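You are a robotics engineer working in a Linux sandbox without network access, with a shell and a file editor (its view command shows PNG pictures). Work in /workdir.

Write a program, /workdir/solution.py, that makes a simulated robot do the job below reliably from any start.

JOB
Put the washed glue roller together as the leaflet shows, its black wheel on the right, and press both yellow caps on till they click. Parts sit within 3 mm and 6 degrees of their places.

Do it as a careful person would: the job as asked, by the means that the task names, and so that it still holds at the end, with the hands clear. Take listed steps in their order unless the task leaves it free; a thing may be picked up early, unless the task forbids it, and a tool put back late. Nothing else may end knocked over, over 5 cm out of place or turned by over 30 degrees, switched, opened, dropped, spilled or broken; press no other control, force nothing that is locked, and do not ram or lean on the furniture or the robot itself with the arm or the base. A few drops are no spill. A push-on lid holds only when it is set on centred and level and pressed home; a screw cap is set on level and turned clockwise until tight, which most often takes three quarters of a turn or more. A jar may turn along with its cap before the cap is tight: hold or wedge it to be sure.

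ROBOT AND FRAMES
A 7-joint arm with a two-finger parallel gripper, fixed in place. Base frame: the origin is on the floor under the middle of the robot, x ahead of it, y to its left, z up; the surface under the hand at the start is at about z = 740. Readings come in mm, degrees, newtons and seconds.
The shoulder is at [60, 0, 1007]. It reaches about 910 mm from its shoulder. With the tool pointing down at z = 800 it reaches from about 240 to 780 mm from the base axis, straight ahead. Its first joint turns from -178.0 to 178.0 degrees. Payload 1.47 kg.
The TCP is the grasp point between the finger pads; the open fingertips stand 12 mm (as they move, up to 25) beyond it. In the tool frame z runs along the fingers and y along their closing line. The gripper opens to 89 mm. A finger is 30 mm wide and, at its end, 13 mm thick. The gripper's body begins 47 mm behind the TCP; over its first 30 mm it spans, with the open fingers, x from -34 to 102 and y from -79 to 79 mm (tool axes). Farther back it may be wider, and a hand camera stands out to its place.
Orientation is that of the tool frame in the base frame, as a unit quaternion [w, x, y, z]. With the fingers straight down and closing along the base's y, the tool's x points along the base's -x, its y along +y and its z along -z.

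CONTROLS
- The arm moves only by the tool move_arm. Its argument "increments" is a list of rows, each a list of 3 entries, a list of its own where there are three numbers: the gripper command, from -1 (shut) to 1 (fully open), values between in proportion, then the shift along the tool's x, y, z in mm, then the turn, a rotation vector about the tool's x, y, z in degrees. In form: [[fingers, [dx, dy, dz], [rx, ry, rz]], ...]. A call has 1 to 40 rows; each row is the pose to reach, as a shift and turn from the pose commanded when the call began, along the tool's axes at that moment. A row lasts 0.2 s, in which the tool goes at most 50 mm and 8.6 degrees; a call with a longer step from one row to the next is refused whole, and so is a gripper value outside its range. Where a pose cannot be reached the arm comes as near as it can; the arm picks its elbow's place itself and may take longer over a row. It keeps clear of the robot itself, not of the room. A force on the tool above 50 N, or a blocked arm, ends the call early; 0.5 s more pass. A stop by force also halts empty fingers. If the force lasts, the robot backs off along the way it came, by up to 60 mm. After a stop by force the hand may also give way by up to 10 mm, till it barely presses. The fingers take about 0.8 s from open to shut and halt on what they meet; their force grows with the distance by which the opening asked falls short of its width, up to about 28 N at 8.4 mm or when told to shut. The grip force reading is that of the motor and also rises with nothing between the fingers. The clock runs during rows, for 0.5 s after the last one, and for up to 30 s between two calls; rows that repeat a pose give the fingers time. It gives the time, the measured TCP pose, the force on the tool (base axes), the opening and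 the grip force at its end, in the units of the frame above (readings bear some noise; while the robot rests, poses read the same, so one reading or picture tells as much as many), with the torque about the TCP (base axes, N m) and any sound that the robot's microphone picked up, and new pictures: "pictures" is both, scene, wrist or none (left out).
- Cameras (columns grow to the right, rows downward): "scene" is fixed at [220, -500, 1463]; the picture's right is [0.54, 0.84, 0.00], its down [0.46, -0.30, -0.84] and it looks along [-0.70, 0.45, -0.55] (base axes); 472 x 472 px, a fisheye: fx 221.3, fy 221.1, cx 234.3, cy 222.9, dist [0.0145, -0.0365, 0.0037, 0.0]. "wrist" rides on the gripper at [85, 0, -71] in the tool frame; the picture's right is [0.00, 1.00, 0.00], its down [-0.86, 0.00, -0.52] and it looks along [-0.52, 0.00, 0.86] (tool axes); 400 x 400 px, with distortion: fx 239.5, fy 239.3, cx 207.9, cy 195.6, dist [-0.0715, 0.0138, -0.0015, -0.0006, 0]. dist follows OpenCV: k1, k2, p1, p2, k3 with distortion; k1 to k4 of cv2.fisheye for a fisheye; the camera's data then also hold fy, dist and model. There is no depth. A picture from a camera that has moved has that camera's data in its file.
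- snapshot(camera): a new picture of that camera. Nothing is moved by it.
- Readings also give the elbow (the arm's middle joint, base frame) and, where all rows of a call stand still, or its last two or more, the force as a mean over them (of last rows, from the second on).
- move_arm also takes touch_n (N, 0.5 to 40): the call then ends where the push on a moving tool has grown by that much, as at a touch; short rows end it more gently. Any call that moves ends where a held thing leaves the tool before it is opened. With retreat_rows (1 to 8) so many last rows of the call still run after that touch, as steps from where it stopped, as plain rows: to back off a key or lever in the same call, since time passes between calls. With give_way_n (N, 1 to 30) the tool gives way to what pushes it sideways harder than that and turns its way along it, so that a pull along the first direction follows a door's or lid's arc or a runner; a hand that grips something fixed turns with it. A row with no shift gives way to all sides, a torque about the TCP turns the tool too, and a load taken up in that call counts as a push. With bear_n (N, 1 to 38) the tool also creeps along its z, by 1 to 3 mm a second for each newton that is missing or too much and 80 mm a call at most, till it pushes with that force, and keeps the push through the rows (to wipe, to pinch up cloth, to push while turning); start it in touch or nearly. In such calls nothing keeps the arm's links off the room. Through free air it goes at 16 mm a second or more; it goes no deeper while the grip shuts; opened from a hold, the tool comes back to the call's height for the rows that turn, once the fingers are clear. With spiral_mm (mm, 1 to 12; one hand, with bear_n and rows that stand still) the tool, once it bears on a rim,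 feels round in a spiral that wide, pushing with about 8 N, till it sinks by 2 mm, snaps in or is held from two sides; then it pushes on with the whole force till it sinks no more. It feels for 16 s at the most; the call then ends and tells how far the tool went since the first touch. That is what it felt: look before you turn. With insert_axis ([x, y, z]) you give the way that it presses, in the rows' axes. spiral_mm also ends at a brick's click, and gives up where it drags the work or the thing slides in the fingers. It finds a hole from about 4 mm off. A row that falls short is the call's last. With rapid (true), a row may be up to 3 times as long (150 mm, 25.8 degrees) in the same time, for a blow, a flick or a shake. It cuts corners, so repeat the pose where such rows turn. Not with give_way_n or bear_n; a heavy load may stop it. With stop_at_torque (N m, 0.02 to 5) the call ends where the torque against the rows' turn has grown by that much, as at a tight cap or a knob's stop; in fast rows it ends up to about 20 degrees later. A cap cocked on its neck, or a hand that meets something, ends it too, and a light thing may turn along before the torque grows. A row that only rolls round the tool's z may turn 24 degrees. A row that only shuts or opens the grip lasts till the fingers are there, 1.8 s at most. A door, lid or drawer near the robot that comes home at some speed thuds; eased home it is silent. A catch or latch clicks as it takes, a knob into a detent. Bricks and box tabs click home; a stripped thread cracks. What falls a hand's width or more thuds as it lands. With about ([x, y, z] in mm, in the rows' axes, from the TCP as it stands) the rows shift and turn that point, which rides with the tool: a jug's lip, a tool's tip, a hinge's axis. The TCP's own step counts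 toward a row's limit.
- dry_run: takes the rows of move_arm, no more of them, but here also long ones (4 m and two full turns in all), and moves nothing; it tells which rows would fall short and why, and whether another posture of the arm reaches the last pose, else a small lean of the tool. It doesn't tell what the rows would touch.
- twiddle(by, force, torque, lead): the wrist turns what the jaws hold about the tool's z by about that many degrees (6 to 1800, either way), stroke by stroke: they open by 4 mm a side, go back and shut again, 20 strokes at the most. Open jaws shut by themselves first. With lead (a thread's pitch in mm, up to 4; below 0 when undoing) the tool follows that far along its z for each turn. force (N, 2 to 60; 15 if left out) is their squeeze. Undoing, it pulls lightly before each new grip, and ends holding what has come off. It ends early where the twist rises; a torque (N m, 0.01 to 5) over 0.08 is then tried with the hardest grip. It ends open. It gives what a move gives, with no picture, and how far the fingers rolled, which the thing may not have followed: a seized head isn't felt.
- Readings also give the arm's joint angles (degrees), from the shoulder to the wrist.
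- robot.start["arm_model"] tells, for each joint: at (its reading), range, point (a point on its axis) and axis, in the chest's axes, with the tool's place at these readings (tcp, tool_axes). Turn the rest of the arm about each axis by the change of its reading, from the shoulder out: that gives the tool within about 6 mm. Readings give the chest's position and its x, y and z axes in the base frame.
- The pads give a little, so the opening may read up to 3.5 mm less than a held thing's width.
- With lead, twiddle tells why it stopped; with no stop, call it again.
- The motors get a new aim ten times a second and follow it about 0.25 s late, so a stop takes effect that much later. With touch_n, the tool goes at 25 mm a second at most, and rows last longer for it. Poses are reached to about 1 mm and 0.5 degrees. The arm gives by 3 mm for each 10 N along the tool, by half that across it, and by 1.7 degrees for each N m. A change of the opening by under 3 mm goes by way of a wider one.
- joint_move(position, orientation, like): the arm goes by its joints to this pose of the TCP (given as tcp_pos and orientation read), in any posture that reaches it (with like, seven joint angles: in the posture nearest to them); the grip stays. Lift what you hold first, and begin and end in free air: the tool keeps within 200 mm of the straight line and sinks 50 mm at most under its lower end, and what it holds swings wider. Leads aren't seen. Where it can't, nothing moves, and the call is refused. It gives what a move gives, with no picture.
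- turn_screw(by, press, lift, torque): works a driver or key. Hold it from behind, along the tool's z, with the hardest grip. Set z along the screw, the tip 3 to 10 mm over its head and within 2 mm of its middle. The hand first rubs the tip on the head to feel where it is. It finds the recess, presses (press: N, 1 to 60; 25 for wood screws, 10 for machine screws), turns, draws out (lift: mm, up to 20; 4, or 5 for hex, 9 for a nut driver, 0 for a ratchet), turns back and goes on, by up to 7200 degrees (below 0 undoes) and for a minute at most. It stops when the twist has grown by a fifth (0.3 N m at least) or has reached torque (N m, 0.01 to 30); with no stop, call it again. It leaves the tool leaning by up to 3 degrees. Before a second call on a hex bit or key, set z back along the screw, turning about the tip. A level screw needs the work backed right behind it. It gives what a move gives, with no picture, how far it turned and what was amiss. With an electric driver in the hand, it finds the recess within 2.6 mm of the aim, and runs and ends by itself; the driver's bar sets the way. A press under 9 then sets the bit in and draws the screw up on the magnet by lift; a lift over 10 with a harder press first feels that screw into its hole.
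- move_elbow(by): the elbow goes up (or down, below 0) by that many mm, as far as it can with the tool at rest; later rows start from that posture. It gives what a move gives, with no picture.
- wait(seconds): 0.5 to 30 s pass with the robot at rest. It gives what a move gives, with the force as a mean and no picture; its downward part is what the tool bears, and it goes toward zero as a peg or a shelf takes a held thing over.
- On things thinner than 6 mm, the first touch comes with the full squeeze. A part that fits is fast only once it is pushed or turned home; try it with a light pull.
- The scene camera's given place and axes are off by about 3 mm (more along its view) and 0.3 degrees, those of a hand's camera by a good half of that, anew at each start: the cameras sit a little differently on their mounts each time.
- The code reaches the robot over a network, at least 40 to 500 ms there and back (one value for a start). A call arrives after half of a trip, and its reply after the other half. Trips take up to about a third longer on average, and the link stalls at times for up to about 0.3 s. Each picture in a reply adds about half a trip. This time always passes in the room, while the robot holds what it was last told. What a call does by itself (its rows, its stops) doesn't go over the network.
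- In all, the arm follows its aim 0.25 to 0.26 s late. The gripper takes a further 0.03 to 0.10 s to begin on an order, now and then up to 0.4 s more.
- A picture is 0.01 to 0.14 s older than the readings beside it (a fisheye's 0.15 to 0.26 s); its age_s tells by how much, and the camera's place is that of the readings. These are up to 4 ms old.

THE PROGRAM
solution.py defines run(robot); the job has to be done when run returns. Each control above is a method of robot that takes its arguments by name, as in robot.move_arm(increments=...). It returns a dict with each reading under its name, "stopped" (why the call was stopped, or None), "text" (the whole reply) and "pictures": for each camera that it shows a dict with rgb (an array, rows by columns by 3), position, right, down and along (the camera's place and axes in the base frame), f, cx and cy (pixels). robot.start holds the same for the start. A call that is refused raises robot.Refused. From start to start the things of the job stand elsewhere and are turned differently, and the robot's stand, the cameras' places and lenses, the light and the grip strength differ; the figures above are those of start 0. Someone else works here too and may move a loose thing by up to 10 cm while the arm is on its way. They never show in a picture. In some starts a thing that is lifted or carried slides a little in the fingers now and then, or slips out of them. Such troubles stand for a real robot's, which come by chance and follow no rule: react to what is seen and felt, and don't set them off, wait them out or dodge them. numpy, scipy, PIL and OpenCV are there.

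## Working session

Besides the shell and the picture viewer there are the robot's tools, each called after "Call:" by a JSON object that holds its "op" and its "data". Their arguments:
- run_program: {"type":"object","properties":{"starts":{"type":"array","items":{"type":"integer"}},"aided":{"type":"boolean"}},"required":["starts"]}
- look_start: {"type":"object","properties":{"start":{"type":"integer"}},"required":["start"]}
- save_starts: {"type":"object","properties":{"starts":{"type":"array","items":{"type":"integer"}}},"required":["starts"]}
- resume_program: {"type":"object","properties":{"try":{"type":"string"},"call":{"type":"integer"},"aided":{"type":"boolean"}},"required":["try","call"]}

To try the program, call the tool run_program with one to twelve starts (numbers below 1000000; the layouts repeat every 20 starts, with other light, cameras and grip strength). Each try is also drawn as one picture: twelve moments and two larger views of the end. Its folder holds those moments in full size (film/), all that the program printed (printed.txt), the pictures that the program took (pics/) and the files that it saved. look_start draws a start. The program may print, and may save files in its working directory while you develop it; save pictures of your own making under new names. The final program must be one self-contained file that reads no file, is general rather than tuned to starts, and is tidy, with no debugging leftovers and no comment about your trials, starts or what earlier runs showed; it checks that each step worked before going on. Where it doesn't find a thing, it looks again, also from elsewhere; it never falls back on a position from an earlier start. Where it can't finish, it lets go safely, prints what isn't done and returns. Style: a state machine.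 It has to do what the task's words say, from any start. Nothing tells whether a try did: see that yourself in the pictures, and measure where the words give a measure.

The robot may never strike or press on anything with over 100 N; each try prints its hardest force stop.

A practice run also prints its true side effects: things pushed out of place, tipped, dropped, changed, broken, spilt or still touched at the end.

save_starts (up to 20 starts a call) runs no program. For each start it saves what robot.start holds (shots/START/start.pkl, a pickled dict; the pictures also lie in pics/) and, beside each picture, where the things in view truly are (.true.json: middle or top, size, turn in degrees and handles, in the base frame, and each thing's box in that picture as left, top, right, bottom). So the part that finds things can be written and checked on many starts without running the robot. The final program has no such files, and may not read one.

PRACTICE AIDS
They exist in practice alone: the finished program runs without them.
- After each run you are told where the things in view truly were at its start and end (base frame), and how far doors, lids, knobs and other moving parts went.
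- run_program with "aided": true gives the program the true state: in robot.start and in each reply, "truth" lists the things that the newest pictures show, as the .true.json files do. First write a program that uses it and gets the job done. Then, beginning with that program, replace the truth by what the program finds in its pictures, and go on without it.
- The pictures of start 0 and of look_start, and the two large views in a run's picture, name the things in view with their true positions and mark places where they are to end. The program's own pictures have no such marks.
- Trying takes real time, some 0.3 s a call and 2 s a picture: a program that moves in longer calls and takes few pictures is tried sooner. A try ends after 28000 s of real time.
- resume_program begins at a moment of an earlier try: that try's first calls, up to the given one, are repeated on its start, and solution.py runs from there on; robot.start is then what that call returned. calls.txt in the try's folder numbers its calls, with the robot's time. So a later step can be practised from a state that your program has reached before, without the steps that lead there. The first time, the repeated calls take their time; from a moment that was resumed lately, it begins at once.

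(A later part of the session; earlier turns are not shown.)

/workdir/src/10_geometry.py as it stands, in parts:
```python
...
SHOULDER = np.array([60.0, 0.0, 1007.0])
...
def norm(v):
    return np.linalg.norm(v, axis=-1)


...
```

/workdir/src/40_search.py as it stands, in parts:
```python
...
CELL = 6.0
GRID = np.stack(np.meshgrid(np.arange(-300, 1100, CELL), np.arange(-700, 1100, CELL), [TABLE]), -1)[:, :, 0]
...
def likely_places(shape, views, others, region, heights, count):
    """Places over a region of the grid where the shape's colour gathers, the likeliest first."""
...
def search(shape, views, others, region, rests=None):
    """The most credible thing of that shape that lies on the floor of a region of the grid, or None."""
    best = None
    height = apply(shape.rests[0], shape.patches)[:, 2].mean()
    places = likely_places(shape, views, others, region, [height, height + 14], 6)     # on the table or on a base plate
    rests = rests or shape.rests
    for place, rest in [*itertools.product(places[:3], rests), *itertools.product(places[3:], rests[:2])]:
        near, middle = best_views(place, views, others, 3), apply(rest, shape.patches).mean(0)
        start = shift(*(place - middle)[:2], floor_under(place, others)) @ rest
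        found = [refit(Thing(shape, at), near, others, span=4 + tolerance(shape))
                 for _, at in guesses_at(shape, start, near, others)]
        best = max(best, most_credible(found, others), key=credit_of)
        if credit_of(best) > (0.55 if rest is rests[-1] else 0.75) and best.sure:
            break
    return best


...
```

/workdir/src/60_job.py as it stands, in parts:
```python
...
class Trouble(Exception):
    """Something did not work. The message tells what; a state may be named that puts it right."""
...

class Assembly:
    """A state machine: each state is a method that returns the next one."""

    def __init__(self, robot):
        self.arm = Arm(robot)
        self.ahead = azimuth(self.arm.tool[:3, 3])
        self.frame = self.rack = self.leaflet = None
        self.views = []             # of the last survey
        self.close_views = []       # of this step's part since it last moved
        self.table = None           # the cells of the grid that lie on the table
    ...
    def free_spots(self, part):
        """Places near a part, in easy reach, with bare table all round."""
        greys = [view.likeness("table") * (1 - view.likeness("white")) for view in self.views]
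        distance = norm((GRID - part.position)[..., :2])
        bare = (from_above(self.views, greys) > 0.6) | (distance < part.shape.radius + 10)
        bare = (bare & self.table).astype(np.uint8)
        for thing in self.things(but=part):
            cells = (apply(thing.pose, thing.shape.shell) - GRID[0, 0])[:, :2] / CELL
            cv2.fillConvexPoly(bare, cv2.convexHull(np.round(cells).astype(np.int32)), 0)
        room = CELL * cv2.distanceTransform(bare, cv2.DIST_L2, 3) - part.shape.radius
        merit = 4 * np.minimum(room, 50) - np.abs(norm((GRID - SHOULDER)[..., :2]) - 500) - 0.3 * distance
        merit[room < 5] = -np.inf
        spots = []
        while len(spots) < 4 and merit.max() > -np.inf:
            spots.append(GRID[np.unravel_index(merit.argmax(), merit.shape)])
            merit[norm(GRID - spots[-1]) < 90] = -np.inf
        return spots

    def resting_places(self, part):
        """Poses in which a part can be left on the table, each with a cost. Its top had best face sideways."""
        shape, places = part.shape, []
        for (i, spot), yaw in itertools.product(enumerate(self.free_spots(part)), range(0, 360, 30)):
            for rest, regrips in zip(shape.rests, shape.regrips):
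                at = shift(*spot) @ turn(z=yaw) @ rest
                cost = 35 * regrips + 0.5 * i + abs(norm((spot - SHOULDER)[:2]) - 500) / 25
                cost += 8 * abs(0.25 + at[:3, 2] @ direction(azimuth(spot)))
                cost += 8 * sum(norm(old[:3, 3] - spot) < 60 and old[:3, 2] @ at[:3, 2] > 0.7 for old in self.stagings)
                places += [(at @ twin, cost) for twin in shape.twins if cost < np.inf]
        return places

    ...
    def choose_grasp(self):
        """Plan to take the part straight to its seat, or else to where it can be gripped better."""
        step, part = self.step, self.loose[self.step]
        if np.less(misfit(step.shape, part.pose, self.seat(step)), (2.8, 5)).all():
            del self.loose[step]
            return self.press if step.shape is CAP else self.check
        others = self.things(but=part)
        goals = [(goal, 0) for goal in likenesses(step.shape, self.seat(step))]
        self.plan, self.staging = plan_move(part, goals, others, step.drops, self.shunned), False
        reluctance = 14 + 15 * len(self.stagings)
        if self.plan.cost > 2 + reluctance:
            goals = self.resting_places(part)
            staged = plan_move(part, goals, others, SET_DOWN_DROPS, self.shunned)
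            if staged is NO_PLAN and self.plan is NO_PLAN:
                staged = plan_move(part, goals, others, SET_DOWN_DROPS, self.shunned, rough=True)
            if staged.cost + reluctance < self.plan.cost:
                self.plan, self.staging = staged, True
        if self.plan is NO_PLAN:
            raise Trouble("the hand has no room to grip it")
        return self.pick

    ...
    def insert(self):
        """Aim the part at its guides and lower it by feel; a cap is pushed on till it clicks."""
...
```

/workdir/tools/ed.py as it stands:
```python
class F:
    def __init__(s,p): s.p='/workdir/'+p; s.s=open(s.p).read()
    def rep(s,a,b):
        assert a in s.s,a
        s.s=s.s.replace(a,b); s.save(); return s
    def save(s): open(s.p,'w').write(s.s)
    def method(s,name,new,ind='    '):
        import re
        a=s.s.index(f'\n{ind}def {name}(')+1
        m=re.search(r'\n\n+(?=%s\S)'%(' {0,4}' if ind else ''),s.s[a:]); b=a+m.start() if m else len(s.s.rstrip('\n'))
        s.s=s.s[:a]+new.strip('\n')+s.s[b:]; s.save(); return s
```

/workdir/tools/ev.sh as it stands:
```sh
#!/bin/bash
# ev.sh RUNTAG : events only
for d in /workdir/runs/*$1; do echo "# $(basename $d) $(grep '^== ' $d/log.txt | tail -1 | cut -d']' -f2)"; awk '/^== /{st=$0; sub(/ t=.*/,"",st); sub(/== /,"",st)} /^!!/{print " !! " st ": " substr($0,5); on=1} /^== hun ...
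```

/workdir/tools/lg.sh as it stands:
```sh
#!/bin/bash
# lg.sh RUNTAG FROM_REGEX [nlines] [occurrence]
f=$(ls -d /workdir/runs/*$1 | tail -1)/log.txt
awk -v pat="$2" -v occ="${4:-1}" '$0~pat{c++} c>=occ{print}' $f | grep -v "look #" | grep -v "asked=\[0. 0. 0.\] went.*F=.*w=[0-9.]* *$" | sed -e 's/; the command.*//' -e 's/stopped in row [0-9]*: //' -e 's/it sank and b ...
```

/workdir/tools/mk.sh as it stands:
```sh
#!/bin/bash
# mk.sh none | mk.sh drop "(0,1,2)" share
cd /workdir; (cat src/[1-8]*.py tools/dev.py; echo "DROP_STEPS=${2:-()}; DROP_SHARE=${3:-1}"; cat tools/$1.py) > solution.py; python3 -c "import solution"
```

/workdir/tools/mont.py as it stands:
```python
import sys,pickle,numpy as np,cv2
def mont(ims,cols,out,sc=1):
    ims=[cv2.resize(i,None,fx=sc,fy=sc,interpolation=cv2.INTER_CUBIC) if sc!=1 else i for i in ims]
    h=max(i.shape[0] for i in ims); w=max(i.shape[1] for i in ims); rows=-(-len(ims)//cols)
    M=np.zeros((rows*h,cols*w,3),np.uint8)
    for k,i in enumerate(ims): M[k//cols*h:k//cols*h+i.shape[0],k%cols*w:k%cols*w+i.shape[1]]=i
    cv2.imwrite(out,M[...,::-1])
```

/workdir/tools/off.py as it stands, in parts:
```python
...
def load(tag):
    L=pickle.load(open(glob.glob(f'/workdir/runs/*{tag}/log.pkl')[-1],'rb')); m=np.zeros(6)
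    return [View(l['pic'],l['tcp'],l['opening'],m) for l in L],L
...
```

```bash
cd /workdir && cp -r src src_v6 && cat src/20_shapes.py | sed -n 1,382p
```

```text
# ---------------------------------------------------------------- shapes

# A way to grip a shape: the fingers close along one of its axes, on faces that are so wide apart,
# at one of the anchors. Their tips sink below the anchor; the faces rise above it.
Grip = collections.namedtuple("Grip", "axis width anchors sinks rise cost")


class Shape:
    """A solid of boxes and of rods along its axes, with the edges that a camera can see."""

    def __init__(self, colour=None, rests=(), twins=()):
        self.colour = colour
        self.rests = rests                      # how it may lie on a level floor, the usual way first
        self.regrips = (0,) * len(rests)        # how many more grips it takes from each of these
        self.twins = [np.eye(4), *twins]        # turns that leave it looking the same
        self.lookalikes = []                    # turns that leave its outline much the same
        self.grips = []
        self.rolls = False
        self.low, self.high = np.zeros((0, 3)), np.zeros((0, 3))
        self.rods, self.round_sides, self.coloured_rods = [], [], []
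        self.points, self.tangents = np.zeros((0, 3)), np.zeros((0, 3))
        self.patches = np.zeros((0, 3))         # points of its surface that have its colour
        self.black_patches = np.zeros((0, 3))

    def shell(self):
        return self.skin(7.0)

    def bounds(self):
        return self.skin(6.0).min(0), self.skin(6.0).max(0)

    def radius(self):
        return float(norm(self.skin(30.0)).max())

    def box(self, a, b):
        self.low = np.vstack([self.low, np.minimum(a, b)])
        self.high = np.vstack([self.high, np.maximum(a, b)])

    def rod(self, centre, axis, a, b, radius, outlined=True, coloured=False):
        self.rods.append((np.array(centre, float), axis, min(a, b), max(a, b), radius))
        if coloured:
            self.coloured_rods.append(self.rods[-1])
        if outlined:
            self.round_sides.append(self.rods[-1])

    def edge(self, a, b, spacing=3.0, trim=1.2):
        a, b = np.array(a, float), np.array(b, float)
        length = norm(b - a)
        trim = min(trim, 0.4 * length)
        count = max(1, round((length - 2 * trim) / spacing))
        steps = trim + (length - 2 * trim) * (np.arange(count) + 0.5) / count
        self.points = np.vstack([self.points, a + steps[:, None] * unit(b - a)])
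        self.tangents = np.vstack([self.tangents, np.tile(unit(b - a), (count, 1))])

    def loop(self, corners, z, **style):
        for a, b in zip(corners, corners[1:] + corners[:1]):
            self.edge((*a, z), (*b, z), **style)

    def rectangle(self, a, b, z, **style):
        self.loop([(-a, -b), (a, -b), (a, b), (-a, b)], z, **style)

    def ring(self, centre, axis, radius, count, arc=(0, 360)):
        angles = np.radians(np.linspace(*arc, count, endpoint=False))[:, None]
        u, v = np.eye(3)[(axis + 1) % 3], np.eye(3)[(axis + 2) % 3]
        self.points = np.vstack([self.points, centre + radius * (np.cos(angles) * u + np.sin(angles) * v)])
        self.tangents = np.vstack([self.tangents, np.cos(angles) * v - np.sin(angles) * u])

    def paint(self, xs, ys, zs):
        self.patches = np.vstack([self.patches, list(itertools.product(xs, ys, zs))])

    def outline(self, eye):
        """Points and tangents of all edges, with the rods' sides as seen from the eye."""
        points, tangents = [self.points], [self.tangents]
        for centre, axis, a, b, radius in self.round_sides:
            along = np.eye(3)[axis]
            toward = (eye - centre) * (1 - along)
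            share = min(radius / norm(toward), 0.99)
            steps = np.arange(a + 1, b - 0.7, min(3.0, (b - a) / 8))[:, None] * along
            for side in (1, -1):
                out = share * unit(toward) + side * np.sqrt(1 - share ** 2) * np.cross(along, unit(toward))
                points.append(centre + radius * out + steps)
                tangents.append(np.tile(along, (len(steps), 1)))
        return np.vstack(points), np.vstack(tangents)

    def hides(self, eye, points, grow=-0.3, coloured=False):
        """Which points lie behind the solid (or its coloured part), grown by so much, as seen from the eye."""
        rays = points - eye
        rays = np.where(np.abs(rays) < 1e-9, 1e-9, rays)
        a = (self.low - grow - eye)[:, None] / rays
        b = (self.high + grow - eye)[:, None] / rays
        enter, leave = np.minimum(a, b).max(2), np.maximum(a, b).min(2)
        hidden = ((enter < leave) & (enter < 1) & (leave > 0)).any(0)
        for centre, axis, low, high, radius in self.coloured_rods if coloured else self.rods:
            across = [i for i in range(3) if i != axis]
            start, flat = (eye - centre)[across], rays[:, across]
            square, half = (flat ** 2).sum(1), flat @ start
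            reach = half ** 2 - square * (start @ start - (radius + grow) ** 2)
            root = np.sqrt(np.maximum(reach, 0))
            a, b = (low - grow - eye[axis]) / rays[:, axis], (high + grow - eye[axis]) / rays[:, axis]
            enter = np.maximum((-half - root) / square, np.minimum(a, b))
            leave = np.minimum((-half + root) / square, np.maximum(a, b))
            hidden |= (reach > 0) & (enter < leave) & (enter < 1) & (leave > 0)
        return hidden

    def clearance(self, points, limit):
        """How near the nearest of the points comes to the solid (below 0 inside), up to a limit."""
        def outside(excess):
            return (norm(np.maximum(excess, 0)) + np.minimum(excess.max(-1), 0)).min()

        points = points[((points > self.bounds[0] - limit) & (points < self.bounds[1] + limit)).all(1)]
        if not len(points):
            return limit
        near = ((points.max(0) > self.low - limit) & (points.min(0) < self.high + limit)).all(1)
        gaps = [outside(np.maximum(low - points, points - high)) for low, high in zip(self.low[near], self.high[near])]
        for centre, axis, low, high, radius in self.rods:
            radial = norm((points - centre) * (1 - np.eye(3)[axis])) - radius
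            gaps.append(outside(np.c_[radial, np.maximum(low - points[:, axis], points[:, axis] - high)]))
        return min(gaps + [limit])

    def skin(self, spacing):
        """Points all over the surface."""
        def steps(a, b):
            return np.linspace(a, b, int(np.ceil((b - a) / spacing)) + 1)

        points = []
        for low, high in zip(self.low, self.high):
            grid = np.stack(np.meshgrid(*map(steps, low, high)), -1).reshape(-1, 3)
            points.append(grid[((grid == low) | (grid == high)).any(1)])
        for centre, axis, low, high, radius in self.rods:
            angles = steps(0, 2 * np.pi * radius)[1:, None] / radius
            e = np.roll(np.eye(3), -axis, axis=0)
            circle = centre + radius * (np.cos(angles) * e[1] + np.sin(angles) * e[2])
            points += [circle + h * e[0] for h in steps(low, high)]
        return np.vstack(points)


def frame_shape():
    """Origin on the table between the axle slots; x to the right, the posts toward -y."""
    s = Shape("red", [shift()])
    s.box((-89.7, -81.8, 0), (89.7, 54.4, 10.3))
    s.box((-86, -78, 0), (86, 50.5, 12))
    for z in (10.3, 4.0):
        s.loop([(-89.7, -81.8), (89.7, -81.8), (89.7, 54.4), (-89.7, 54.4)], z, trim=4, spacing=4)
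    s.paint((-84, -55, -20, 20, 55, 84), (-75, -42, -15, 15, 46), (12,))
    for side in (1, -1):
        inner, middle, outer = 66.1 * side, 72.0 * side, 78.0 * side
        s.box((inner, -23.9, 0), (outer, -4.6, 105.9))
        s.box((inner, -23.9, 0), (outer, 22.6, 52))
        s.box((inner, -23.9, 0), (outer, 37.9, 48))
        s.box((inner, 4.6, 0), (outer, 22.6, 105.9))
        s.box((inner, 26.4, 0), (outer, 37.9, 105.9))
        s.box((middle, 4.6, 0), (outer, 37.9, 105.9))
        s.box((-50, 29.3 * side, 0), (50, 32.7 * side, 18))
        s.loop([(inner, -23.9), (outer, -23.9), (outer, -4.6), (inner, -4.6)], 105.9, spacing=2)
        s.loop([(inner, 4.6), (outer, 4.6), (outer, 37.9), (inner, 37.9), (inner, 26.4),
                (middle, 26.4), (middle, 22.6), (inner, 22.6)], 105.9, spacing=2)
        for x in (inner, outer):
            for y, z in ((-23.9, 12), (37.9, 12), (-4.6, 52), (4.6, 52)):
                s.edge((x, y, z), (x, y, 105.9), spacing=4)
        for y in (22.6, 26.4):
            s.edge((inner, y, 48), (inner, y, 105.9), spacing=4)
        s.edge((inner, -23.9, 12), (inner, 37.9, 12), spacing=4)
        s.paint((inner, outer), (-14, 13, 32), (40, 70, 98))
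        s.rod((40 * side, -56, 0), 2, 12, 65.6, 6.8, coloured=True)
        s.rod((40 * side, -56, 0), 2, 65.6, 75.0, 3.5, outlined=False)
        s.ring((40 * side, -56, 65.6), 2, 6.8, 16)
    return s


def trough_shape():
    s = Shape("grey", [shift(z=14), shift(z=13.5) @ turn(x=180), shift(z=27.7) @ turn(x=90),
                       shift(z=63.6) @ turn(y=90)], [turn(z=180)])
    s.regrips, s.lookalikes = (0, 2, 2, 1), [turn(x=180)]
    s.box((-63.6, -27.7, -14), (63.6, 27.7, -11))
    for side in (1, -1):
        s.box((-63.6, 25.3 * side, -14), (63.6, 27.7 * side, 13.5))
        s.box((61.2 * side, -27.7, -14), (63.6 * side, 27.7, 13.5))
    s.grips = [Grip(1, 56, [(x, 0, 0) for x in (0, -18, 18, -46, 46)], (4, 0), 13, 0),
               Grip(2, 28, [(x, y, 0) for x in (0, -46, 46) for y in (14, -14)], (4,), 13, 2)]
    for x, y, radius in ((63.6, 27.7, 6.9), (61.2, 25.3, 4.5)):
        for side in (1, -1):
            s.edge((-56.7, y * side, 13.5), (56.7, y * side, 13.5), spacing=4)
            s.edge((x * side, -20.8, 13.5), (x * side, 20.8, 13.5), spacing=2)
        for angle, corner in zip(range(0, 360, 90), ((1, 1), (-1, 1), (-1, -1), (1, -1))):
            s.ring((56.7 * corner[0], 20.8 * corner[1], 13.5), 2, radius, 5, (angle + 9, angle + 99))
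    s.rectangle(63.6, 27.7, -12, trim=7, spacing=4)
    s.paint((-50, -25, 0, 25, 50), (-26.5, 26.5), (13.5,))
    s.paint((-50, -25, 0, 25, 50), (-14, 0, 14), (-14, -11))
    s.paint((-50, -25, 0, 25, 50), (-27.7, 27.7), (0,))
    return s


def wiper_shape():
    s = Shape("blue", [shift(z=1.5) @ turn(x=angle) @ shift(z=25) for angle in (90, 0, 25, 48, 68)], [turn(z=180)])
    s.regrips = (0,) + (np.inf,) * 4
    s.box((-71.2, -1.5, -26), (71.2, 1.5, -3.6))
    s.box((-15.9, -1.5, -26), (15.9, 1.5, 26))
    s.grips = [Grip(0, 32, [(0, 0, 10)], (10, 7, 4), 13, 0), Grip(1, 3, [(0, 0, 13)], (10, 13, 6), 13, 5),
               Grip(0, 32, [(0, 0, 8)], (1.2,), 1.5, 6), Grip(2, 52, [(0, 0, 0)], (1.2,), 1.5, 7),
               Grip(2, 22.4, [(x, 0, -14.8) for x in (36, -36, 55, -55, 65, -65)], (1.2,), 1.5, 8)]
    for y in (1.5, -1.5):
        s.edge((-71.2, y, -26), (71.2, y, -26))
        s.edge((-13, y, 26), (13, y, 26), spacing=2)
        for side in (1, -1):
            s.edge((71.2 * side, y, -26), (71.2 * side, y, -3.6), spacing=1.5)
            s.edge((71.2 * side, y, -3.6), (15.9 * side, y, -3.6))
            s.edge((15.9 * side, y, -3.6), (15.9 * side, y, 23), spacing=2)
    for side, z in itertools.product((1, -1), (-26, -3.6)):
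        s.edge((71.2 * side, -1.5, z), (71.2 * side, 1.5, z), spacing=0.4, trim=0.9)
    s.paint((-64, -54, -30, -20, -8, 8, 20, 30, 54, 64), (-1.5, 1.5), (-18, -10))
    s.paint((-9, 0, 9), (-1.5, 1.5), (2, 11, 19))
    return s


def roller_shape(colour, radius, in_forks, wheel):
    """Origin in the middle of the barrel, x along the axle toward the wheel, if it has one."""
    s = Shape(colour, [shift(z=radius + 0.3), shift(z=in_forks)], [] if wheel else [turn(z=180)])
    s.rolls, s.regrips = True, (0, np.inf)
    s.grips = [Grip(1, 2 * radius, [(x, 0, 0) for x in xs], (8, 6, 4), 1, cost)
               for xs, cost in (((10 * wheel, 24, -20), 0), ((36, -35), 1 + 4 * wheel))]
    centre = (0, 0, 0)
    s.rod(centre, 0, -53.2, 53.2, radius, coloured=True)
    s.rod(centre, 0, -81.6, 86 if wheel else 81.6, 3.95, outlined=False)
    for side in (1, -1):
        s.rod(centre, 0, 53.2 * side, 60 * side, 3.95)
        s.rod(centre, 0, 64.5 * side, 81.6 * side, 3.95)
        s.rod(centre, 0, 60 * side, 63.8 * side, 6.2, outlined=False)
        s.ring((53.1 * side, 0, 0), 0, radius - 0.25, 40)
        s.ring((53.3 * side, 0, 0), 0, 4.0, 12)
        s.ring((60 * side, 0, 0), 0, 6.0, 12)
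        if side < 0 or not wheel:
            s.ring((81.5 * side, 0, 0), 0, 3.8, 10)
    if wheel:
        s.rod(centre, 0, 86.1, 99.6, 20.7)
        s.ring((86.1, 0, 0), 0, 20.5, 32)
        s.ring((99.6, 0, 0), 0, 20.5, 32)
        s.black_patches = np.array([(93, *20.7 * direction(angle)[:2]) for angle in range(0, 360, 15)])
    for angle in range(0, 360, 30):
        y, z, _ = radius * direction(angle)
        s.paint((-45, -27, -9, 9, 27, 45), (y,), (z,))
    return s


def cap_shape():
    """The channel runs along y and opens toward -z."""
    s = Shape("yellow", [shift(z=9.8), shift(z=9.4) @ turn(x=180), shift(z=9.6) @ turn(y=90),
                         shift(z=13.7) @ turn(x=90)], [turn(z=180)])
    s.regrips, s.lookalikes = (0, 2, 1, 1), [turn(y=angle) for angle in (90, 180, 270)]
    s.box((-9.6, -13.7, -2), (9.6, 13.7, 9.4))
    s.grips = [Grip(0, 20, [(0, 0, 0)], (4, 7, 1), 10, 0), Grip(1, 28, [(0, 0, 0), (0, 0, 5)], (4, 7, 1), 10, 3),
               Grip(2, 20, [(0, 0, 0)], (4, 7, 1), 10, 5)]
    s.rectangle(9.6, 13.7, 9.4, spacing=1.5, trim=2)
    for side in (1, -1):
        s.box((6.5 * side, -13.7, -9.8), (9.6 * side, 13.7, 0))
        for x in (6.5, 9.6):
            s.edge((x * side, -13.7, -9.8), (x * side, 13.7, -9.8), spacing=1.5)
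        s.edge((-6.5, 13.7 * side, -2), (6.5, 13.7 * side, -2), spacing=1.5)
        for y in (13.7, -13.7):
            s.edge((9.6 * side, y, -9.8), (9.6 * side, y, 9.4), spacing=1.5)
            s.edge((6.5 * side, y, -9.8), (6.5 * side, y, -2), spacing=1.5)
            s.edge((6.5 * side, y, -9.8), (9.6 * side, y, -9.8), spacing=1.5)
    s.paint((-6, 0, 6), (-10, 0, 10), (9.4,))
    s.paint((-4, 4), (-10, 0, 10), (-2,))
    s.paint((-9.6, 9.6), (-10, 0, 10), (-6, 0, 6))
    s.paint((-6, 0, 6), (-13.7, 13.7), (1, 6))
    return s


def shelf_shape():
    s = Shape("beech", [shift(z=4.8), shift(z=23.9) @ turn(x=90)], [turn(z=180), turn(x=180), turn(y=180)])
    s.regrips = (0, np.inf)
    s.box((-56, -23.9, -4.7), (56, 23.9, 4.7))
    s.grips = [Grip(1, 48, [(0, 0, 0), (-12, 0, 0), (12, 0, 0)], (2.8,), 4.7, 0),
               Grip(2, 10, [(0, 10, 0), (0, -10, 0)], (4,), 13, 2)]
    for z in (4.7, -4.7):
        s.rectangle(56, 23.9, z, spacing=2.5, trim=2)
        for x in (40, -40):
            s.ring((x, 0, z), 2, 4.1, 16)
    s.paint((-51, -28, -10, 10, 28, 51), (-18, 0, 18), (-4.7, 4.7))
    return s


def rack_shape():
    """Origin on the table under the rubber roller's forks; the wiper's pegs lie toward +y."""
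    s = Shape("oak", [shift()])
    s.box((-74, -120, 0), (74, 108, 8))
    for z in (8, 1):
        s.loop([(-74, -120), (74, -120), (74, 108), (-74, 108)], z, spacing=5, trim=3)
    s.paint((-60, -20, 20, 60), (-112, -45, -28, 28, 50, 98), (8,))
    for side, flank in itertools.product((1, -1), (1, -1)):
        for y, axle in ((0, 34), (-80, 38)):
            s.box((65 * side, y, 0), (70.5 * side, y + 12.2 * flank, axle - 4))
            s.box((65 * side, y + 5 * flank, 0), (70.5 * side, y + 12.2 * flank, axle + 7))
            s.loop([(65 * side, y + 5 * flank), (70.5 * side, y + 5 * flank),
                    (70.5 * side, y + 12.2 * flank), (65 * side, y + 12.2 * flank)], axle + 7)
        s.box((42.5 * side, 74 + 2.3 * flank, 0), (47.5 * side, 74 + 10 * flank, 22))
        s.loop([(42.5 * side, 74 + 2.3 * flank), (47.5 * side, 74 + 2.3 * flank),
                (47.5 * side, 74 + 10 * flank), (42.5 * side, 74 + 10 * flank)], 22)
    return s


def leaflet_shape():
    """A tent of card. Origin at the foot of the printed face, z up that face, y into the tent."""
    s = Shape("white", [turn(x=-30)])
    for depth, height in ((3, 299), (40, 295), (80, 252), (120, 204), (168, 155)):
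        s.box((-210, 0, 0.5 * (depth - 40) * (depth > 40)), (210, depth, height))
    corners = [(-210, 0, 1), (210, 0, 1), (210, 0, 298), (-210, 0, 298)]
    for a, b in zip(corners, corners[1:] + corners[:1]):
        s.edge(a, b, spacing=10)
    s.paint((-190, -85, -55, 55, 85, 190), (0,), (25, 70, 110, 170, 220, 285))
    return s


def reach_of_tips(opening):
    """How far the fingertips stand beyond the TCP."""
    return float(np.interp(opening, (0, 25, 44, 58, 71, 89), (25, 25, 23.7, 21, 17.8, 12.2)))


@functools.cache
def gripper_shape(opening, as_seen=False):
    """The hand in the tool frame: all that may collide, or only what hides things from its camera."""
    s = Shape()
    gap, tip = opening / 2, reach_of_tips(opening)
    for side in (1, -1):
        s.box((-15, gap * side, tip - 45), (15, (gap + (9 if as_seen else 13)) * side, tip))
        s.box((-15, gap * side, tip - 45), (15, (gap + 13) * side, tip - 16))
        s.box((-18, gap * side, tip - 54), (18, (gap + 23) * side, tip - 39))
        s.box((-18, gap * side, -77), (18, max(gap + 35, 50) * side, tip - 52))
    if not as_seen:
        s.box((-22, -52, -130), (22, 52, -44))
        s.box((-35, -40, -130), (33, 40, -44))
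        s.box((33, -21, -130), (106, 21, -48))
        s.box((-67, -22, -126), (-35, 22, -75))
        s.box((-50, -50, -300), (50, 50, -130))
    return s


FRAME, RACK, LEAFLET = frame_shape(), rack_shape(), leaflet_shape()
TROUGH, WIPER, CAP, SHELF = trough_shape(), wiper_shape(), cap_shape(), shelf_shape()
BRASS, RUBBER = roller_shape("brass", 19.9, 30, wheel=True), roller_shape("black", 11.9, 26, wheel=False)


class Thing:
    """A shape at a pose. Its slack tells how far a fit may shift and turn it, along its slack axes."""
    ON_TABLE = (30, 30, 0.3, 0.08, 0.08, 20)
    FREE = (30, 30, 30, 20, 20, 20)

    def __init__(self, shape, at, slack=ON_TABLE, slack_axes=np.eye(3)):
        self.shape, self.pose = shape, at
        self.slack, self.slack_axes = slack, slack_axes
        self.support = 0.0      # share of its visible edges that the last fit found
        self.clarity = 0.0      # the same, faint edges counting for less
        self.seen = 0           # how many edge points were in view
        self.credit = 0.0       # how sure it is to be there

    @property
    def position(self):
        return self.pose[:3, 3]

    @property
    def evidence(self):
        """How much more of its edges the pictures show than they would by chance."""
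        return self.seen * (self.clarity - 0.2)

    @property
    def sure(self):
        return self.support > (0.6 if self.shape.rolls else 0.68) and self.credit > 0.3

    def move(self, six):
        """Shift it and turn it about its origin, in the base frame's axes."""
        self.pose = pose(self.position + six[:3], (turn(*six[3:]) @ self.pose)[:3, :3])

    def hides(self, eye, points, grow):
        rays = unit(points - eye)
        near = norm(np.cross(self.position - eye, rays)) < self.shape.radius + 2
        hidden = np.zeros(len(points), bool)
        if near.any():
            back = inverse(self.pose)
            hidden[near] = self.shape.hides(apply(back, eye), apply(back, points[near]), grow)
        return hidden
```

```bash
cd /workdir && cat tools/off.py tools/pv.py tools/drop.py tools/sv.py; ls runs/030_start231 runs/031_start141; cat runs/030_start231/printed.txt; tools/ev.sh 030_start231
```

```text
# offline loader: exec src + dev
import glob,sys,pickle,time
sys.path.insert(0,'/workdir/tools')
for f in sorted(glob.glob('/workdir/src/[1-8]*.py')): exec(compile(open(f).read(),f,'exec'))
np.set_printoptions(precision=2,suppress=True,linewidth=170)
from mont import mont
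SHAPES={'roller frame':(FRAME,shift(0,14,-53)),'glue trough':(TROUGH,shift()),'glue wiper':(WIPER,shift()),'brass roller':(BRASS,shift(x=-9)),'rubber roller':(RUBBER,shift()),'feed shelf':(SHELF,shift()),'bearing cap':(CAP,shift())}
def load(tag):
    L=pickle.load(open(glob.glob(f'/workdir/runs/*{tag}/log.pkl')[-1],'rb')); m=np.zeros(6)
    return [View(l['pic'],l['tcp'],l['opening'],m) for l in L],L
def alltruth(L):
    out={}
    for l in L:
        for t in l.get('truth') or []:
            k=[k for k in out if k[0]==t['name'] and norm(np.array(k[1])-t['centre'])<5]
            if not k: out[(t['name'],tuple(t['centre']))]=t
    return list(out.values())
def truths(tr,name):
    return [Thing(SHAPES[name][0],shift(*t['centre'])@turn(z=t['yaw'])@SHAPES[name][1]) for t in tr if t['name']==name]
def draw(v,things,sc=2,others=(),col=(0,255,0)):
    im=cv2.resize(v.data['rgb'],None,fx=sc,fy=sc,interpolation=cv2.INTER_CUBIC)
    for t in things:
        _,px,_,_=v.edges_of(t,[o for o in (*things,*others) if o is not t])
        for p in np.round((px+.5)*sc-.5).astype(int): im[p[1],p[0]]=col
    return im[:int(355*sc)]
BY={s.colour:s for s in (FRAME,RACK,LEAFLET,TROUGH,WIPER,CAP,SHELF,BRASS,RUBBER)}
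def loadrun(tag): return pickle.load(open(sorted(glob.glob(f'/workdir/runs/*{tag}*/log.pkl'))[-1],'rb'))
def mkview(l): return View(l['pic'],l['tcp'],l['opening'],l['mount'].copy())
def known(l): return [Thing(BY[c],p) for c,p in l['things']]
def bigdraw(v,things,sc,others=(),col=(255,0,0)):
    im=cv2.resize(v.data['rgb'],None,fx=sc,fy=sc,interpolation=cv2.INTER_CUBIC)
    for t in things:
        _,px,_,_=v.edges_of(t,[o for o in (*things,*others) if o is not t])
        for p in np.round((px+.5)*sc-.5).astype(int): cv2.circle(im,(int(p[0]),int(p[1])),int(sc>=3),col,-1)
    return im[:int(355*sc)]
import sys,json,glob,numpy as np,cv2
sys.path.insert(0,'/workdir')
exec(''.join(open(f).read() for f in sorted(glob.glob('/workdir/src/[1-8]*.py'))))
np.set_printoptions(precision=2,suppress=True,linewidth=170)
def load(tag,opening=88.8,mount=None):
    d=sorted(glob.glob('/workdir/runs/*'+tag))[-1]; mount=np.zeros(6) if mount is None else mount; vs=[]
    for f in sorted(glob.glob(d+'/pics/*_wrist.png'))[1:]:
        p=json.load(open(f[:-3]+'json')); p['rgb']=cv2.imread(f)[...,::-1].copy()
        ax=Rotation.from_matrix(np.c_[p['right'],p['down'],p['along']]).as_matrix()
        v=View(p,(pose(p['position'],ax)@inverse(CAMERA_IN_TOOL))[:3,3],opening,mount); v.name=f[-13:-10]; vs.append(v)
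    return vs
def sheet(views,things=(),cols=4,scale=1,out='/workdir/out/a.png'):
    ims=[]
    for v in views:
        im=cv2.resize(v.data['rgb'][...,::-1],None,fx=scale,fy=scale,interpolation=cv2.INTER_CUBIC).copy()
        for t in things:
            if t is None: continue
            for p in v.edges_of(t).pixels: cv2.circle(im,tuple(np.round((p+.5)*scale-.5).astype(int)),0,(0,255,0),-1)
        cv2.putText(im,v.name,(4,14),0,.5,(255,255,0),1); ims.append(im)
    while len(ims)%cols: ims.append(ims[0]*0)
    cv2.imwrite(out,np.vstack([np.hstack(ims[i:i+cols]) for i in range(0,len(ims),cols)]))
def desc(c): return f"{untwist(c.pose).round(1)} sup={c.support:.2f}/{c.seen} cr={c.credit:.2f} cl={c.clarity:.2f}" if c else 'None'


# ---- practice only: let parts fall during the carry, to exercise the recovery
import zlib
DROPS=None
_carry=Assembly.carry
def _c(self):
    global DROPS
    k=STEPS.index(self.step)
    if DROPS is None:
        g=np.random.default_rng(zlib.crc32(self.frame.pose.tobytes())); DROPS=set(g.choice(DROP_STEPS[1:],DROP_STEPS[0],replace=False).tolist()); say('  WILL DROP',DROPS)
    if k in DROPS:
        DROPS.discard(k); rng=np.random.default_rng(zlib.crc32(self.frame.pose.tobytes())+k)
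        goal=shift(z=max(self.step.gates[0]+12,TABLE+HEADROOM-10-bottom_of(self.step.shape,self.plan.goal)))@self.plan.goal@inverse(self.hold)
        stops=route(self.arm.tool,goal,self.arm.opening,self.things(),apply(self.hold,self.step.shape.shell))
        rows=[]; a=self.arm.tool
        for b in stops: rows+=way(a,b,40.,self.arm.reading['joint angles'][6]); a=b
        j=int(rng.integers(0,max(1,int(len(rows)*DROP_SHARE)))); say(f'  DROP at row {j}/{len(rows)}',rows[j][:3,3].round())
        start=self.arm.tool
        if j: self.arm.follow(start,rows[:j]); start=rows[j-1]
        self.arm.grip=(self.arm.opening+12)/44.5-1; self.arm.follow(start,rows[j:j+2]); self.arm.open_to(0); self.check_hold()
    return _carry(self)
Assembly.carry=_c
# sv.py RUNTAG "[ids]" cols scale [nofit]
exec(open('/workdir/tools/off.py').read())
import os
d=sorted(glob.glob(f'/workdir/runs/*{sys.argv[1]}*'))[-1]
L=pickle.load(open(d+'/log.pkl','rb'))
BY={s.colour:s for s in (FRAME,RACK,LEAFLET,TROUGH,WIPER,CAP,SHELF,BRASS,RUBBER)}
ids=eval(sys.argv[2]); sc=float(sys.argv[4]) if len(sys.argv)>4 else 1.5; ims=[]
for i in ids:
    l=L[i]; v=View(l['pic'],l['tcp'],l['opening'],l['mount']); last={}
    for c,p,j in l['fits']: last[c]=Thing(BY[c],p); v.jitter=j
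    im=bigdraw(v,[] if len(sys.argv)>5 else list(last.values()),sc,col=(0,255,0)).copy(); cv2.putText(im,str(i),(3,14),0,.5,(255,255,0)); ims.append(im)
mont(ims,int(sys.argv[3]),'/workdir/out/a.png',1)
runs/030_start231:
calls.txt
film.png
log.txt
printed.txt
solution.py

runs/031_start141:
calls.txt
film
film.png
log.pkl
log.txt
pics
printed.txt
solution.py
right cap: it slipped out of the fingers
left cap: it is not where it was
left cap: it is not to be seen
left cap: it is not to be seen
left cap: it is not to be seen
left cap: it is not to be seen
left cap: it is not to be seen
left cap: it is not to be seen
left cap: it is not to be seen
left cap: it is not to be seen
left cap: it is not to be seen
left cap: it is not to be seen
left cap: it is not to be seen
Not done: left cap, shelf
# 030_start231  t=1316.7 cpu=770
 !! set_down [right cap]: ('it slipped out of the fingers')
 inspect #56 [123.5 502.8 749.8] up=[1. 0. -0.] sup=0.00 cr=0.00 cl=0.02 TRUE ([315, 557, 750], 0)
 search yellow -> [201.4 638.7 749.6] up=[-1. 0. 0.] sup=0.49 cr=0.03 cl=0.15 3s
 search yellow -> [315.4 556.1 749.8] up=[-0. -0. 1.] sup=0.85 cr=0.71 cl=0.44 19s
 inspect #61 [314.3 556.7 749.8] up=[0. 0. 1.] sup=0.83 cr=0.63 cl=0.58 TRUE ([315, 557, 750], 0)
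 plan w=20+20 lean=0/0 drop=0 cost=0.0 staging=False at=[314. 557. 771.] goalup=[0. 0. 1.]
 search yellow -> [202. 638.4 749.6] up=[-1. -0. -0.] sup=0.42 cr=0.02 cl=0.13 5s
 search yellow -> [266.7 698.3 749.8] up=[0. 0. 1.] sup=0.57 cr=0.04 cl=0.19 12s
 search_askew yellow -> [259.7 565.5 859.2] up=[0.85 0.36 0.38] sup=0.56 cr=0.03 cl=0.14 54s
 search_askew yellow -> [370.3 470.6 808.7] up=[0.49 -0.01 -0.87] sup=0.75 cr=0.28 cl=0.29 34s
 inspect #77 [378.7 473.4 809.] up=[0.87 -0.01 0.49] sup=0.64 cr=0.14 cl=0.23 TRUE ([404, 483, 849], 0)
 !! hunt [left cap]: ('it is not where it was')
 search red -> [349.8 435.9 740.1] up=[-0. -0. 1.] sup=0.82 cr=0.49 cl=0.44 39s
 search yellow -> [209.8 629.5 749.8] up=[0. 0. 1.] sup=0.62 cr=0.03 cl=0.19 4s
 search yellow -> [207.7 631.1 749.5] up=[-1. -0. 0.] sup=0.68 cr=0.04 cl=0.22 13s
 search beech -> [238.6 669.9 744.7] up=[-0. -0. 1.] sup=0.92 cr=0.89 cl=0.60 1s
 !! locate [left cap]: ('it is not to be seen')
 search red -> [349.9 434.5 740.2] up=[-0. -0. 1.] sup=0.83 cr=0.54 cl=0.47 36s
 search yellow -> [208.6 629.5 749.8] up=[0. -0. 1.] sup=0.66 cr=0.04 cl=0.20 5s
 search yellow -> [205.3 632. 749.6] up=[-1. -0. 0.] sup=0.62 cr=0.04 cl=0.21 16s
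 search beech -> [238.6 669.6 744.7] up=[-0. -0. 1.] sup=0.91 cr=0.88 cl=0.66 2s
 !! locate [left cap]: ('it is not to be seen')
 search red -> [350.1 435.2 740.1] up=[-0. -0. 1.] sup=0.85 cr=0.56 cl=0.52 10s
 search yellow -> [215.6 645.7 749.8] up=[-0. -0. 1.] sup=0.57 cr=0.05 cl=0.16 4s
 search yellow -> [207.5 630.3 749.6] up=[-1. -0. 0.] sup=0.73 cr=0.05 cl=0.25 13s
 search beech -> [238.3 668.9 744.7] up=[-0. -0. 1.] sup=0.86 cr=0.83 cl=0.64 1s
 !! locate [left cap]: ('it is not to be seen')
 search red -> [349.2 435.2 740.1] up=[0. -0. 1.] sup=0.83 cr=0.48 cl=0.45 38s
 search yellow -> [224.7 621.7 749.8] up=[0. -0. 1.] sup=0.61 cr=0.03 cl=0.19 5s
 search yellow -> [207.6 630.3 749.6] up=[-1. -0. 0.] sup=0.65 cr=0.04 cl=0.22 15s
 search beech -> [237.9 669.2 744.9] up=[-0. -0. 1.] sup=0.88 cr=0.86 cl=0.60 2s
 !! locate [left cap]: ('it is not to be seen')
 search red -> [349.8 435.2 740.2] up=[-0. -0. 1.] sup=0.83 cr=0.51 cl=0.46 37s
 search yellow -> [208. 629.2 749.8] up=[0. 0. 1.] sup=0.64 cr=0.03 cl=0.19 5s
 search yellow -> [226.6 620.7 749.6] up=[-1. 0. 0.] sup=0.74 cr=0.05 cl=0.23 14s
 search beech -> [237.7 668.9 744.8] up=[-0. -0. 1.] sup=0.92 cr=0.89 cl=0.66 2s
 !! locate [left cap]: ('it is not to be seen')
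 search red -> [350. 435.4 740.1] up=[-0. 0. 1.] sup=0.83 cr=0.60 cl=0.52 15s
 search yellow -> [216.6 646.4 749.8] up=[-0. -0. 1.] sup=0.55 cr=0.03 cl=0.16 4s
 search yellow -> [228.5 621.3 749.6] up=[-1. 0. 0.] sup=0.72 cr=0.04 cl=0.25 10s
 search beech -> [238.7 669.4 744.8] up=[-0. -0. 1.] sup=0.90 cr=0.86 cl=0.65 1s
 !! locate [left cap]: ('it is not to be seen')
 search red -> [349.5 435.1 740.1] up=[-0. -0. 1.] sup=0.83 cr=0.48 cl=0.45 32s
 search yellow -> [264.8 702.1 749.8] up=[-0. 0. 1.] sup=0.54 cr=0.03 cl=0.16 4s
 search yellow -> [265.6 705.2 749.4] up=[-0. -0. -1.] sup=0.51 cr=0.04 cl=0.19 10s
 search beech -> [237. 669.7 744.7] up=[-0. -0. 1.] sup=0.92 cr=0.89 cl=0.61 1s
 !! locate [left cap]: ('it is not to be seen')
 search red -> [349.4 436. 740.2] up=[-0. -0. 1.] sup=0.83 cr=0.50 cl=0.47 31s
 search yellow -> [235. 639.3 749.8] up=[-0. -0. 1.] sup=0.48 cr=0.04 cl=0.15 3s
 search yellow -> [228.5 621.9 749.6] up=[-1. 0. 0.] sup=0.70 cr=0.05 cl=0.23 11s
 search beech -> [238.9 670.5 744.8] up=[-0. -0. 1.] sup=0.90 cr=0.87 cl=0.65 1s
 !! locate [left cap]: ('it is not to be seen')
 search red -> [350.8 434.9 740.1] up=[-0. -0. 1.] sup=0.85 cr=0.60 cl=0.50 9s
 search yellow -> [215.4 646.3 749.8] up=[-0. -0. 1.] sup=0.57 cr=0.05 cl=0.15 3s
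 search yellow -> [228.9 620.4 749.6] up=[-1. 0. 0.] sup=0.72 cr=0.05 cl=0.25 11s
 search beech -> [237.9 669.4 744.8] up=[-0. -0. 1.] sup=0.88 cr=0.85 cl=0.64 1s
 !! locate [left cap]: ('it is not to be seen')
 search red -> [349.8 434.9 740.1] up=[-0. -0. 1.] sup=0.83 cr=0.48 cl=0.45 33s
 search yellow -> [209. 628.9 749.8] up=[0. -0. 1.] sup=0.61 cr=0.04 cl=0.20 4s
 search yellow -> [208.8 629.6 749.6] up=[-1. -0. 0.] sup=0.73 cr=0.05 cl=0.23 14s
 search beech -> [238.2 668.9 744.8] up=[-0. -0. 1.] sup=0.93 cr=0.90 cl=0.61 1s
 !! locate [left cap]: ('it is not to be seen')
 search red -> [350.3 435.6 740.2] up=[-0. -0. 1.] sup=0.82 cr=0.50 cl=0.47 32s
 search yellow -> [227.4 621.7 749.8] up=[0. 0. 1.] sup=0.66 cr=0.04 cl=0.19 3s
 search yellow -> [227.7 621.6 749.6] up=[-1. 0. 0.] sup=0.75 cr=0.05 cl=0.23 11s
 search beech -> [238.7 669.5 744.8] up=[-0. -0. 1.] sup=0.94 cr=0.91 cl=0.67 1s
 !! locate [left cap]: ('it is not to be seen')
```

```bash
cd /workdir && tools/lg.sh 030_start231 "== locate .right cap" 40; ls shots | head -30; python3 - <<'E'
import json,glob
for f in sorted(glob.glob('/workdir/shots/11/**/*.true.json',recursive=True)):
    d=json.load(open(f)); print(f)
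    for t in (d if isinstance(d,list) else d.get('things',d)): print('  ',t.get('name'),t.get('centre'),t.get('yaw'))
E
```

```text
== locate [right cap] t=294.2 cpu=69
 inspect #51 [383.8 738.3 749.8] up=[0. -0. 1.] sup=0.90 cr=0.82 cl=0.66 TRUE ([384.0, 738.0, 750.0], 0)
== choose_grasp [right cap] t=305.3 cpu=71
 misfit 274.8 mm 19.0 deg [-20.1 255.6 -98.9]
 plan w=30.069416918187414+9 lean=24/24 drop=0 cost=16.1 staging=True at=[378. 737. 774.] goalup=[0. 0. 1.]
== pick [right cap] t=305.3 cpu=79
 fit yellow [52] moved=[0. -0.2 0. -0. 0. -0.3] sup=0.86/69 cr=0.72 cl=0.65
 mv t=323.2 {touch_n: 5} asked=[12.5 16.4 -43.8] went=[12.3 18.2 -42.9] F=[0.0, -0.6, 1.0] w=38.7 
 fit yellow [53] moved=[0.3 0.4 -0.1 -0. 0. -0.4] sup=0.86/85 cr=0.68 cl=0.46
 mv t=325.3 {touch_n: 5} asked=[6.4 6. -20.8] went=[5.8 5.9 -20.9] F=[-0.3, -0.1, 0.1] w=38.7 
 mv t=329.5 {give_way_n: 3, touch_n: 20} asked=[-3.2 -7.3 45.] went=[-3.3 -8.2 42.4] F=[0.2, 0.1, -0.8] w=28.5 lift=43.6 
 hand #54 [1.2 -0.2 -0.8 -0. -0.2 -0.1] sup=0.38 cl=0.21
== set_down [right cap] t=329.5 cpu=80
 mv t=334.3 {} asked=[-255.1 -223.9 0.1] went=[-254.4 -224.6 1.1] F=[-0.2, 0.7, 0.2] w=0.0 lift=136.0 thud 
!! Trouble(it slipped out of the fingers)
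== recover [right cap] t=334.3 cpu=80
== locate [right cap] t=334.3 cpu=80
 mv t=336.3 {} asked=[0. 0. 0.] went=[0.6 -0.2 -0.8] F=[0.7, 0.3, 0.7] w=88.7 thud, thud 
 inspect #56 [123.5 502.8 749.8] up=[1. 0. -0.] sup=0.00 cr=0.00 cl=0.02 TRUE ([315.0, 557.0, 750.0], 0)
== hunt [right cap] t=343.5 cpu=82
 fit yellow [55, 56] moved=[0. 0. 0. 0. 0. 0.] sup=0.00/0 cr=0.00 cl=0.00
 fit yellow [55, 56] moved=[0. 0. 0. 0. 0. 0.] sup=0.00/0 cr=0.00 cl=0.00
 search yellow -> [201.4 638.7 749.6] up=[-1. 0. 0.] sup=0.49 cr=0.03 cl=0.15 3s
 search yellow -> [315.4 556.1 749.8] up=[-0. -0. 1.] sup=0.85 cr=0.71 cl=0.44 19s
 inspect #61 [314.3 556.7 749.8] up=[0. 0. 1.] sup=0.83 cr=0.63 cl=0.58 TRUE ([315.0, 557.0, 750.0], 0)
== choose_grasp [right cap] t=395.5 cpu=108
 misfit 152.6 mm 12.5 deg [-89.6 74. -98.9]
 plan w=20+20 lean=0/0 drop=0 cost=0.0 staging=False at=[314. 557. 771.] goalup=[0. 0. 1.]
== pick [right cap] t=395.5 cpu=109
 fit yellow [62] moved=[0.8 -0.3 -0.2 -0. 0. -0.8] sup=0.96/103 cr=0.83 cl=0.67
 fit yellow [62] moved=[0.7 -0.5 -1.4 -1. 0.2 -0.2] sup=0.96/102 cr=0.83 cl=0.69
 mv t=405.2 {touch_n: 5} asked=[0.3 0.8 -47.2] went=[-0.6 -1.7 -48.3] F=[0.5, 0.0, -0.4] w=40.1 
 fit yellow [63] moved=[-0.2 -0.7 -0.4 -0. 0. 0.2] sup=0.95/103 cr=0.81 cl=0.62
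 fit yellow [63] moved=[0.8 -0.7 -1.3 -1.2 0.1 -0.3] sup=0.93/103 cr=0.79 cl=0.65
 mv t=407.4 {touch_n: 5} asked=[-0.7 1. -21.5] went=[-1.2 2.3 -21.3] F=[-0.5, 0.2, 0.4] w=40.1 
 mv t=411.8 {give_way_n: 3, touch_n: 20} asked=[0. -0. 45.] went=[0.7 0.4 45.] F=[0.9, -0.5, 0.5] w=19.5 lift=-54.6 
 hand #64 [-0.1 -0.5 -0.1 0.4 0. 0.1] sup=0.82 cl=0.54
== carry [right cap] t=411.8 cpu=110
== insert [right cap] t=417.5 cpu=110
 hand #65 [-0.2 0.3 -3. 1.4 0. 0.2] sup=0.85 cl=0.52
0
1
10
11
12
13
14
15
16
17
18
19
2
3
4
5
6
7
8
9
/workdir/shots/11/pics/000_scene.true.json
   roller frame [359.0, 425.0, 793.0] 41.0
   glue trough [177.0, 544.0, 754.0] -61.0
   glue wiper [578.0, 308.0, 774.0] -48.0
   brass roller [490.0, 208.0, 778.0] -45.0
   rubber roller [540.0, 271.0, 774.0] -45.0
   feed shelf [238.0, 670.0, 745.0] -115.0
   bearing cap [384.0, 738.0, 750.0] -120.0
   bearing cap [315.0, 557.0, 750.0] -127.0
/workdir/shots/11/pics/000_wrist.true.json
   roller frame [359.0, 425.0, 793.0] 41.0
   glue trough [177.0, 544.0, 754.0] -61.0
   glue wiper [578.0, 308.0, 774.0] -48.0
   brass roller [490.0, 208.0, 778.0] -45.0
   rubber roller [540.0, 271.0, 774.0] -45.0
   feed shelf [238.0, 670.0, 745.0] -115.0
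   bearing cap [384.0, 738.0, 750.0] -120.0
   bearing cap [315.0, 557.0, 750.0] -127.0
```

View /workdir/runs/030_start231/film.png

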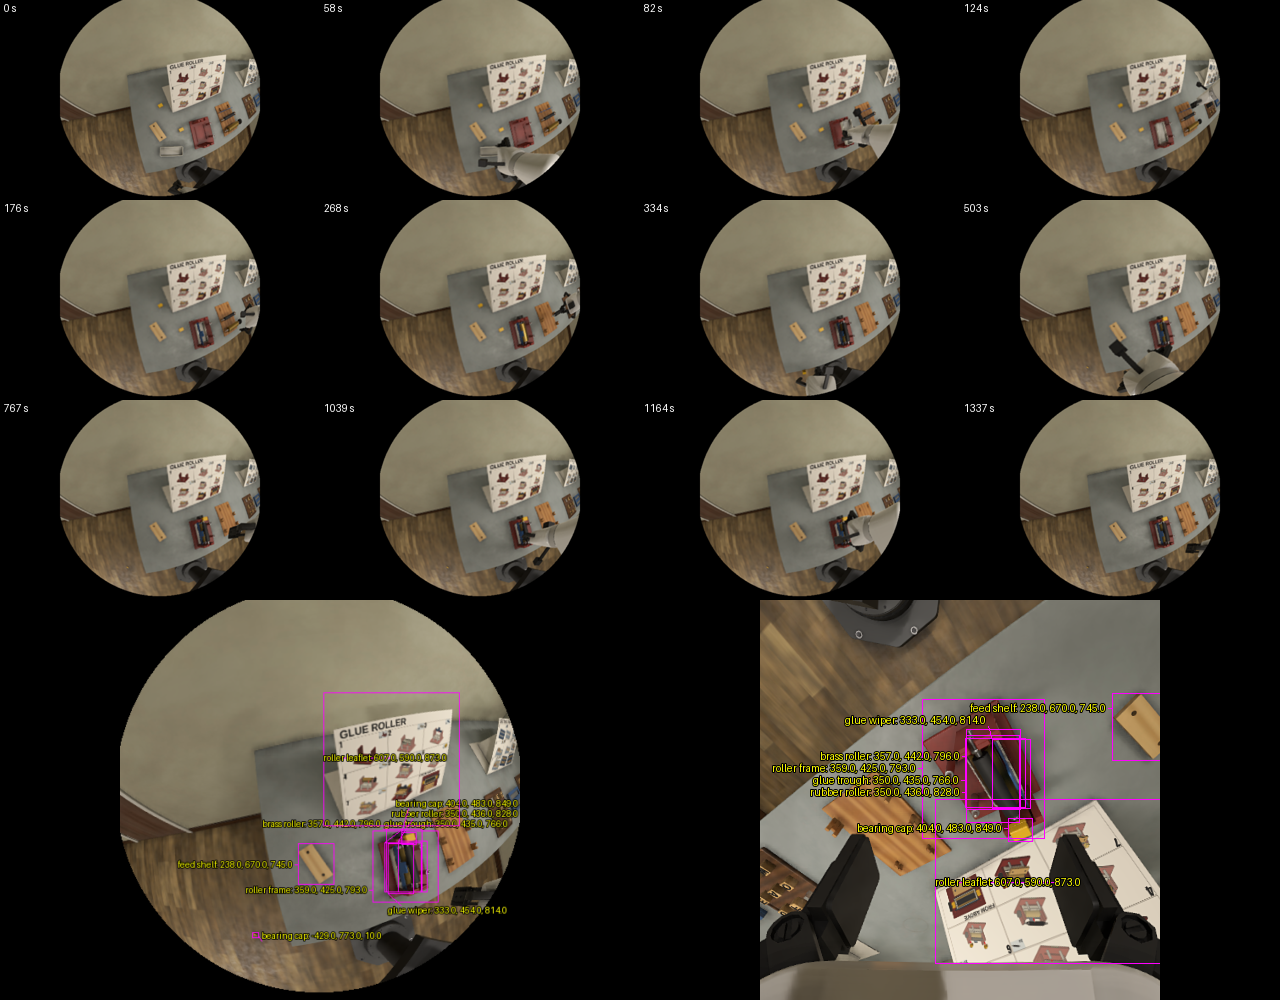

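```bash
cd /workdir && python3 - <<'E'
import sys; sys.path.insert(0,'tools')
from ed import F
f=F('src/60_job.py')
f.rep('''"""Places near a part, in easy reach, with bare table all round."""''','''"""Places near a part, in easy reach and away from the table's edge, with bare table all round."""''')
f.rep('''        merit = 4 * np.minimum(room, 50) - np.abs(norm((GRID - SHOULDER)[..., :2]) - 500) - 0.3 * distance
''','''        inland = CELL * cv2.distanceTransform(self.table.astype(np.uint8), cv2.DIST_L2, 3)
        merit = 4 * np.minimum(room, 50) + 1.5 * np.minimum(inland, 150) - 0.5 * distance - awkwardness(GRID)
''')
f.rep('''                cost = 35 * regrips + 0.5 * i + abs(norm((spot - SHOULDER)[:2]) - 500) / 25
''','''                cost = 35 * regrips + 1.5 * i + awkwardness(spot) / 25
''')
f.rep('''class Assembly:
''','''def awkwardness(places):
    """How far places lie from the ring in which the hand can come at a part from all sides."""
    return np.maximum(0, np.abs(norm((places - SHOULDER)[..., :2]) - 500) - 30)


class Assembly:
''')
f.rep('''            raise Trouble("the hand has no room to grip it")''','''            raise Trouble("the hand has no room to grip it", self.hunt if self.troubles % 2 else None)''')
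F('src/40_search.py').rep('''    places = likely_places(shape, views, others, region, [height, height + 14], 6)     # on the table or on a base plate
''','''    places = likely_places(shape, views, others, region, [height, height + 14], 6)  # on the table or a base plate
''')
E
awk 'length>120{print FILENAME": "FNR}' src/*.py; tools/mk.sh none
```

```text
(no output)
```

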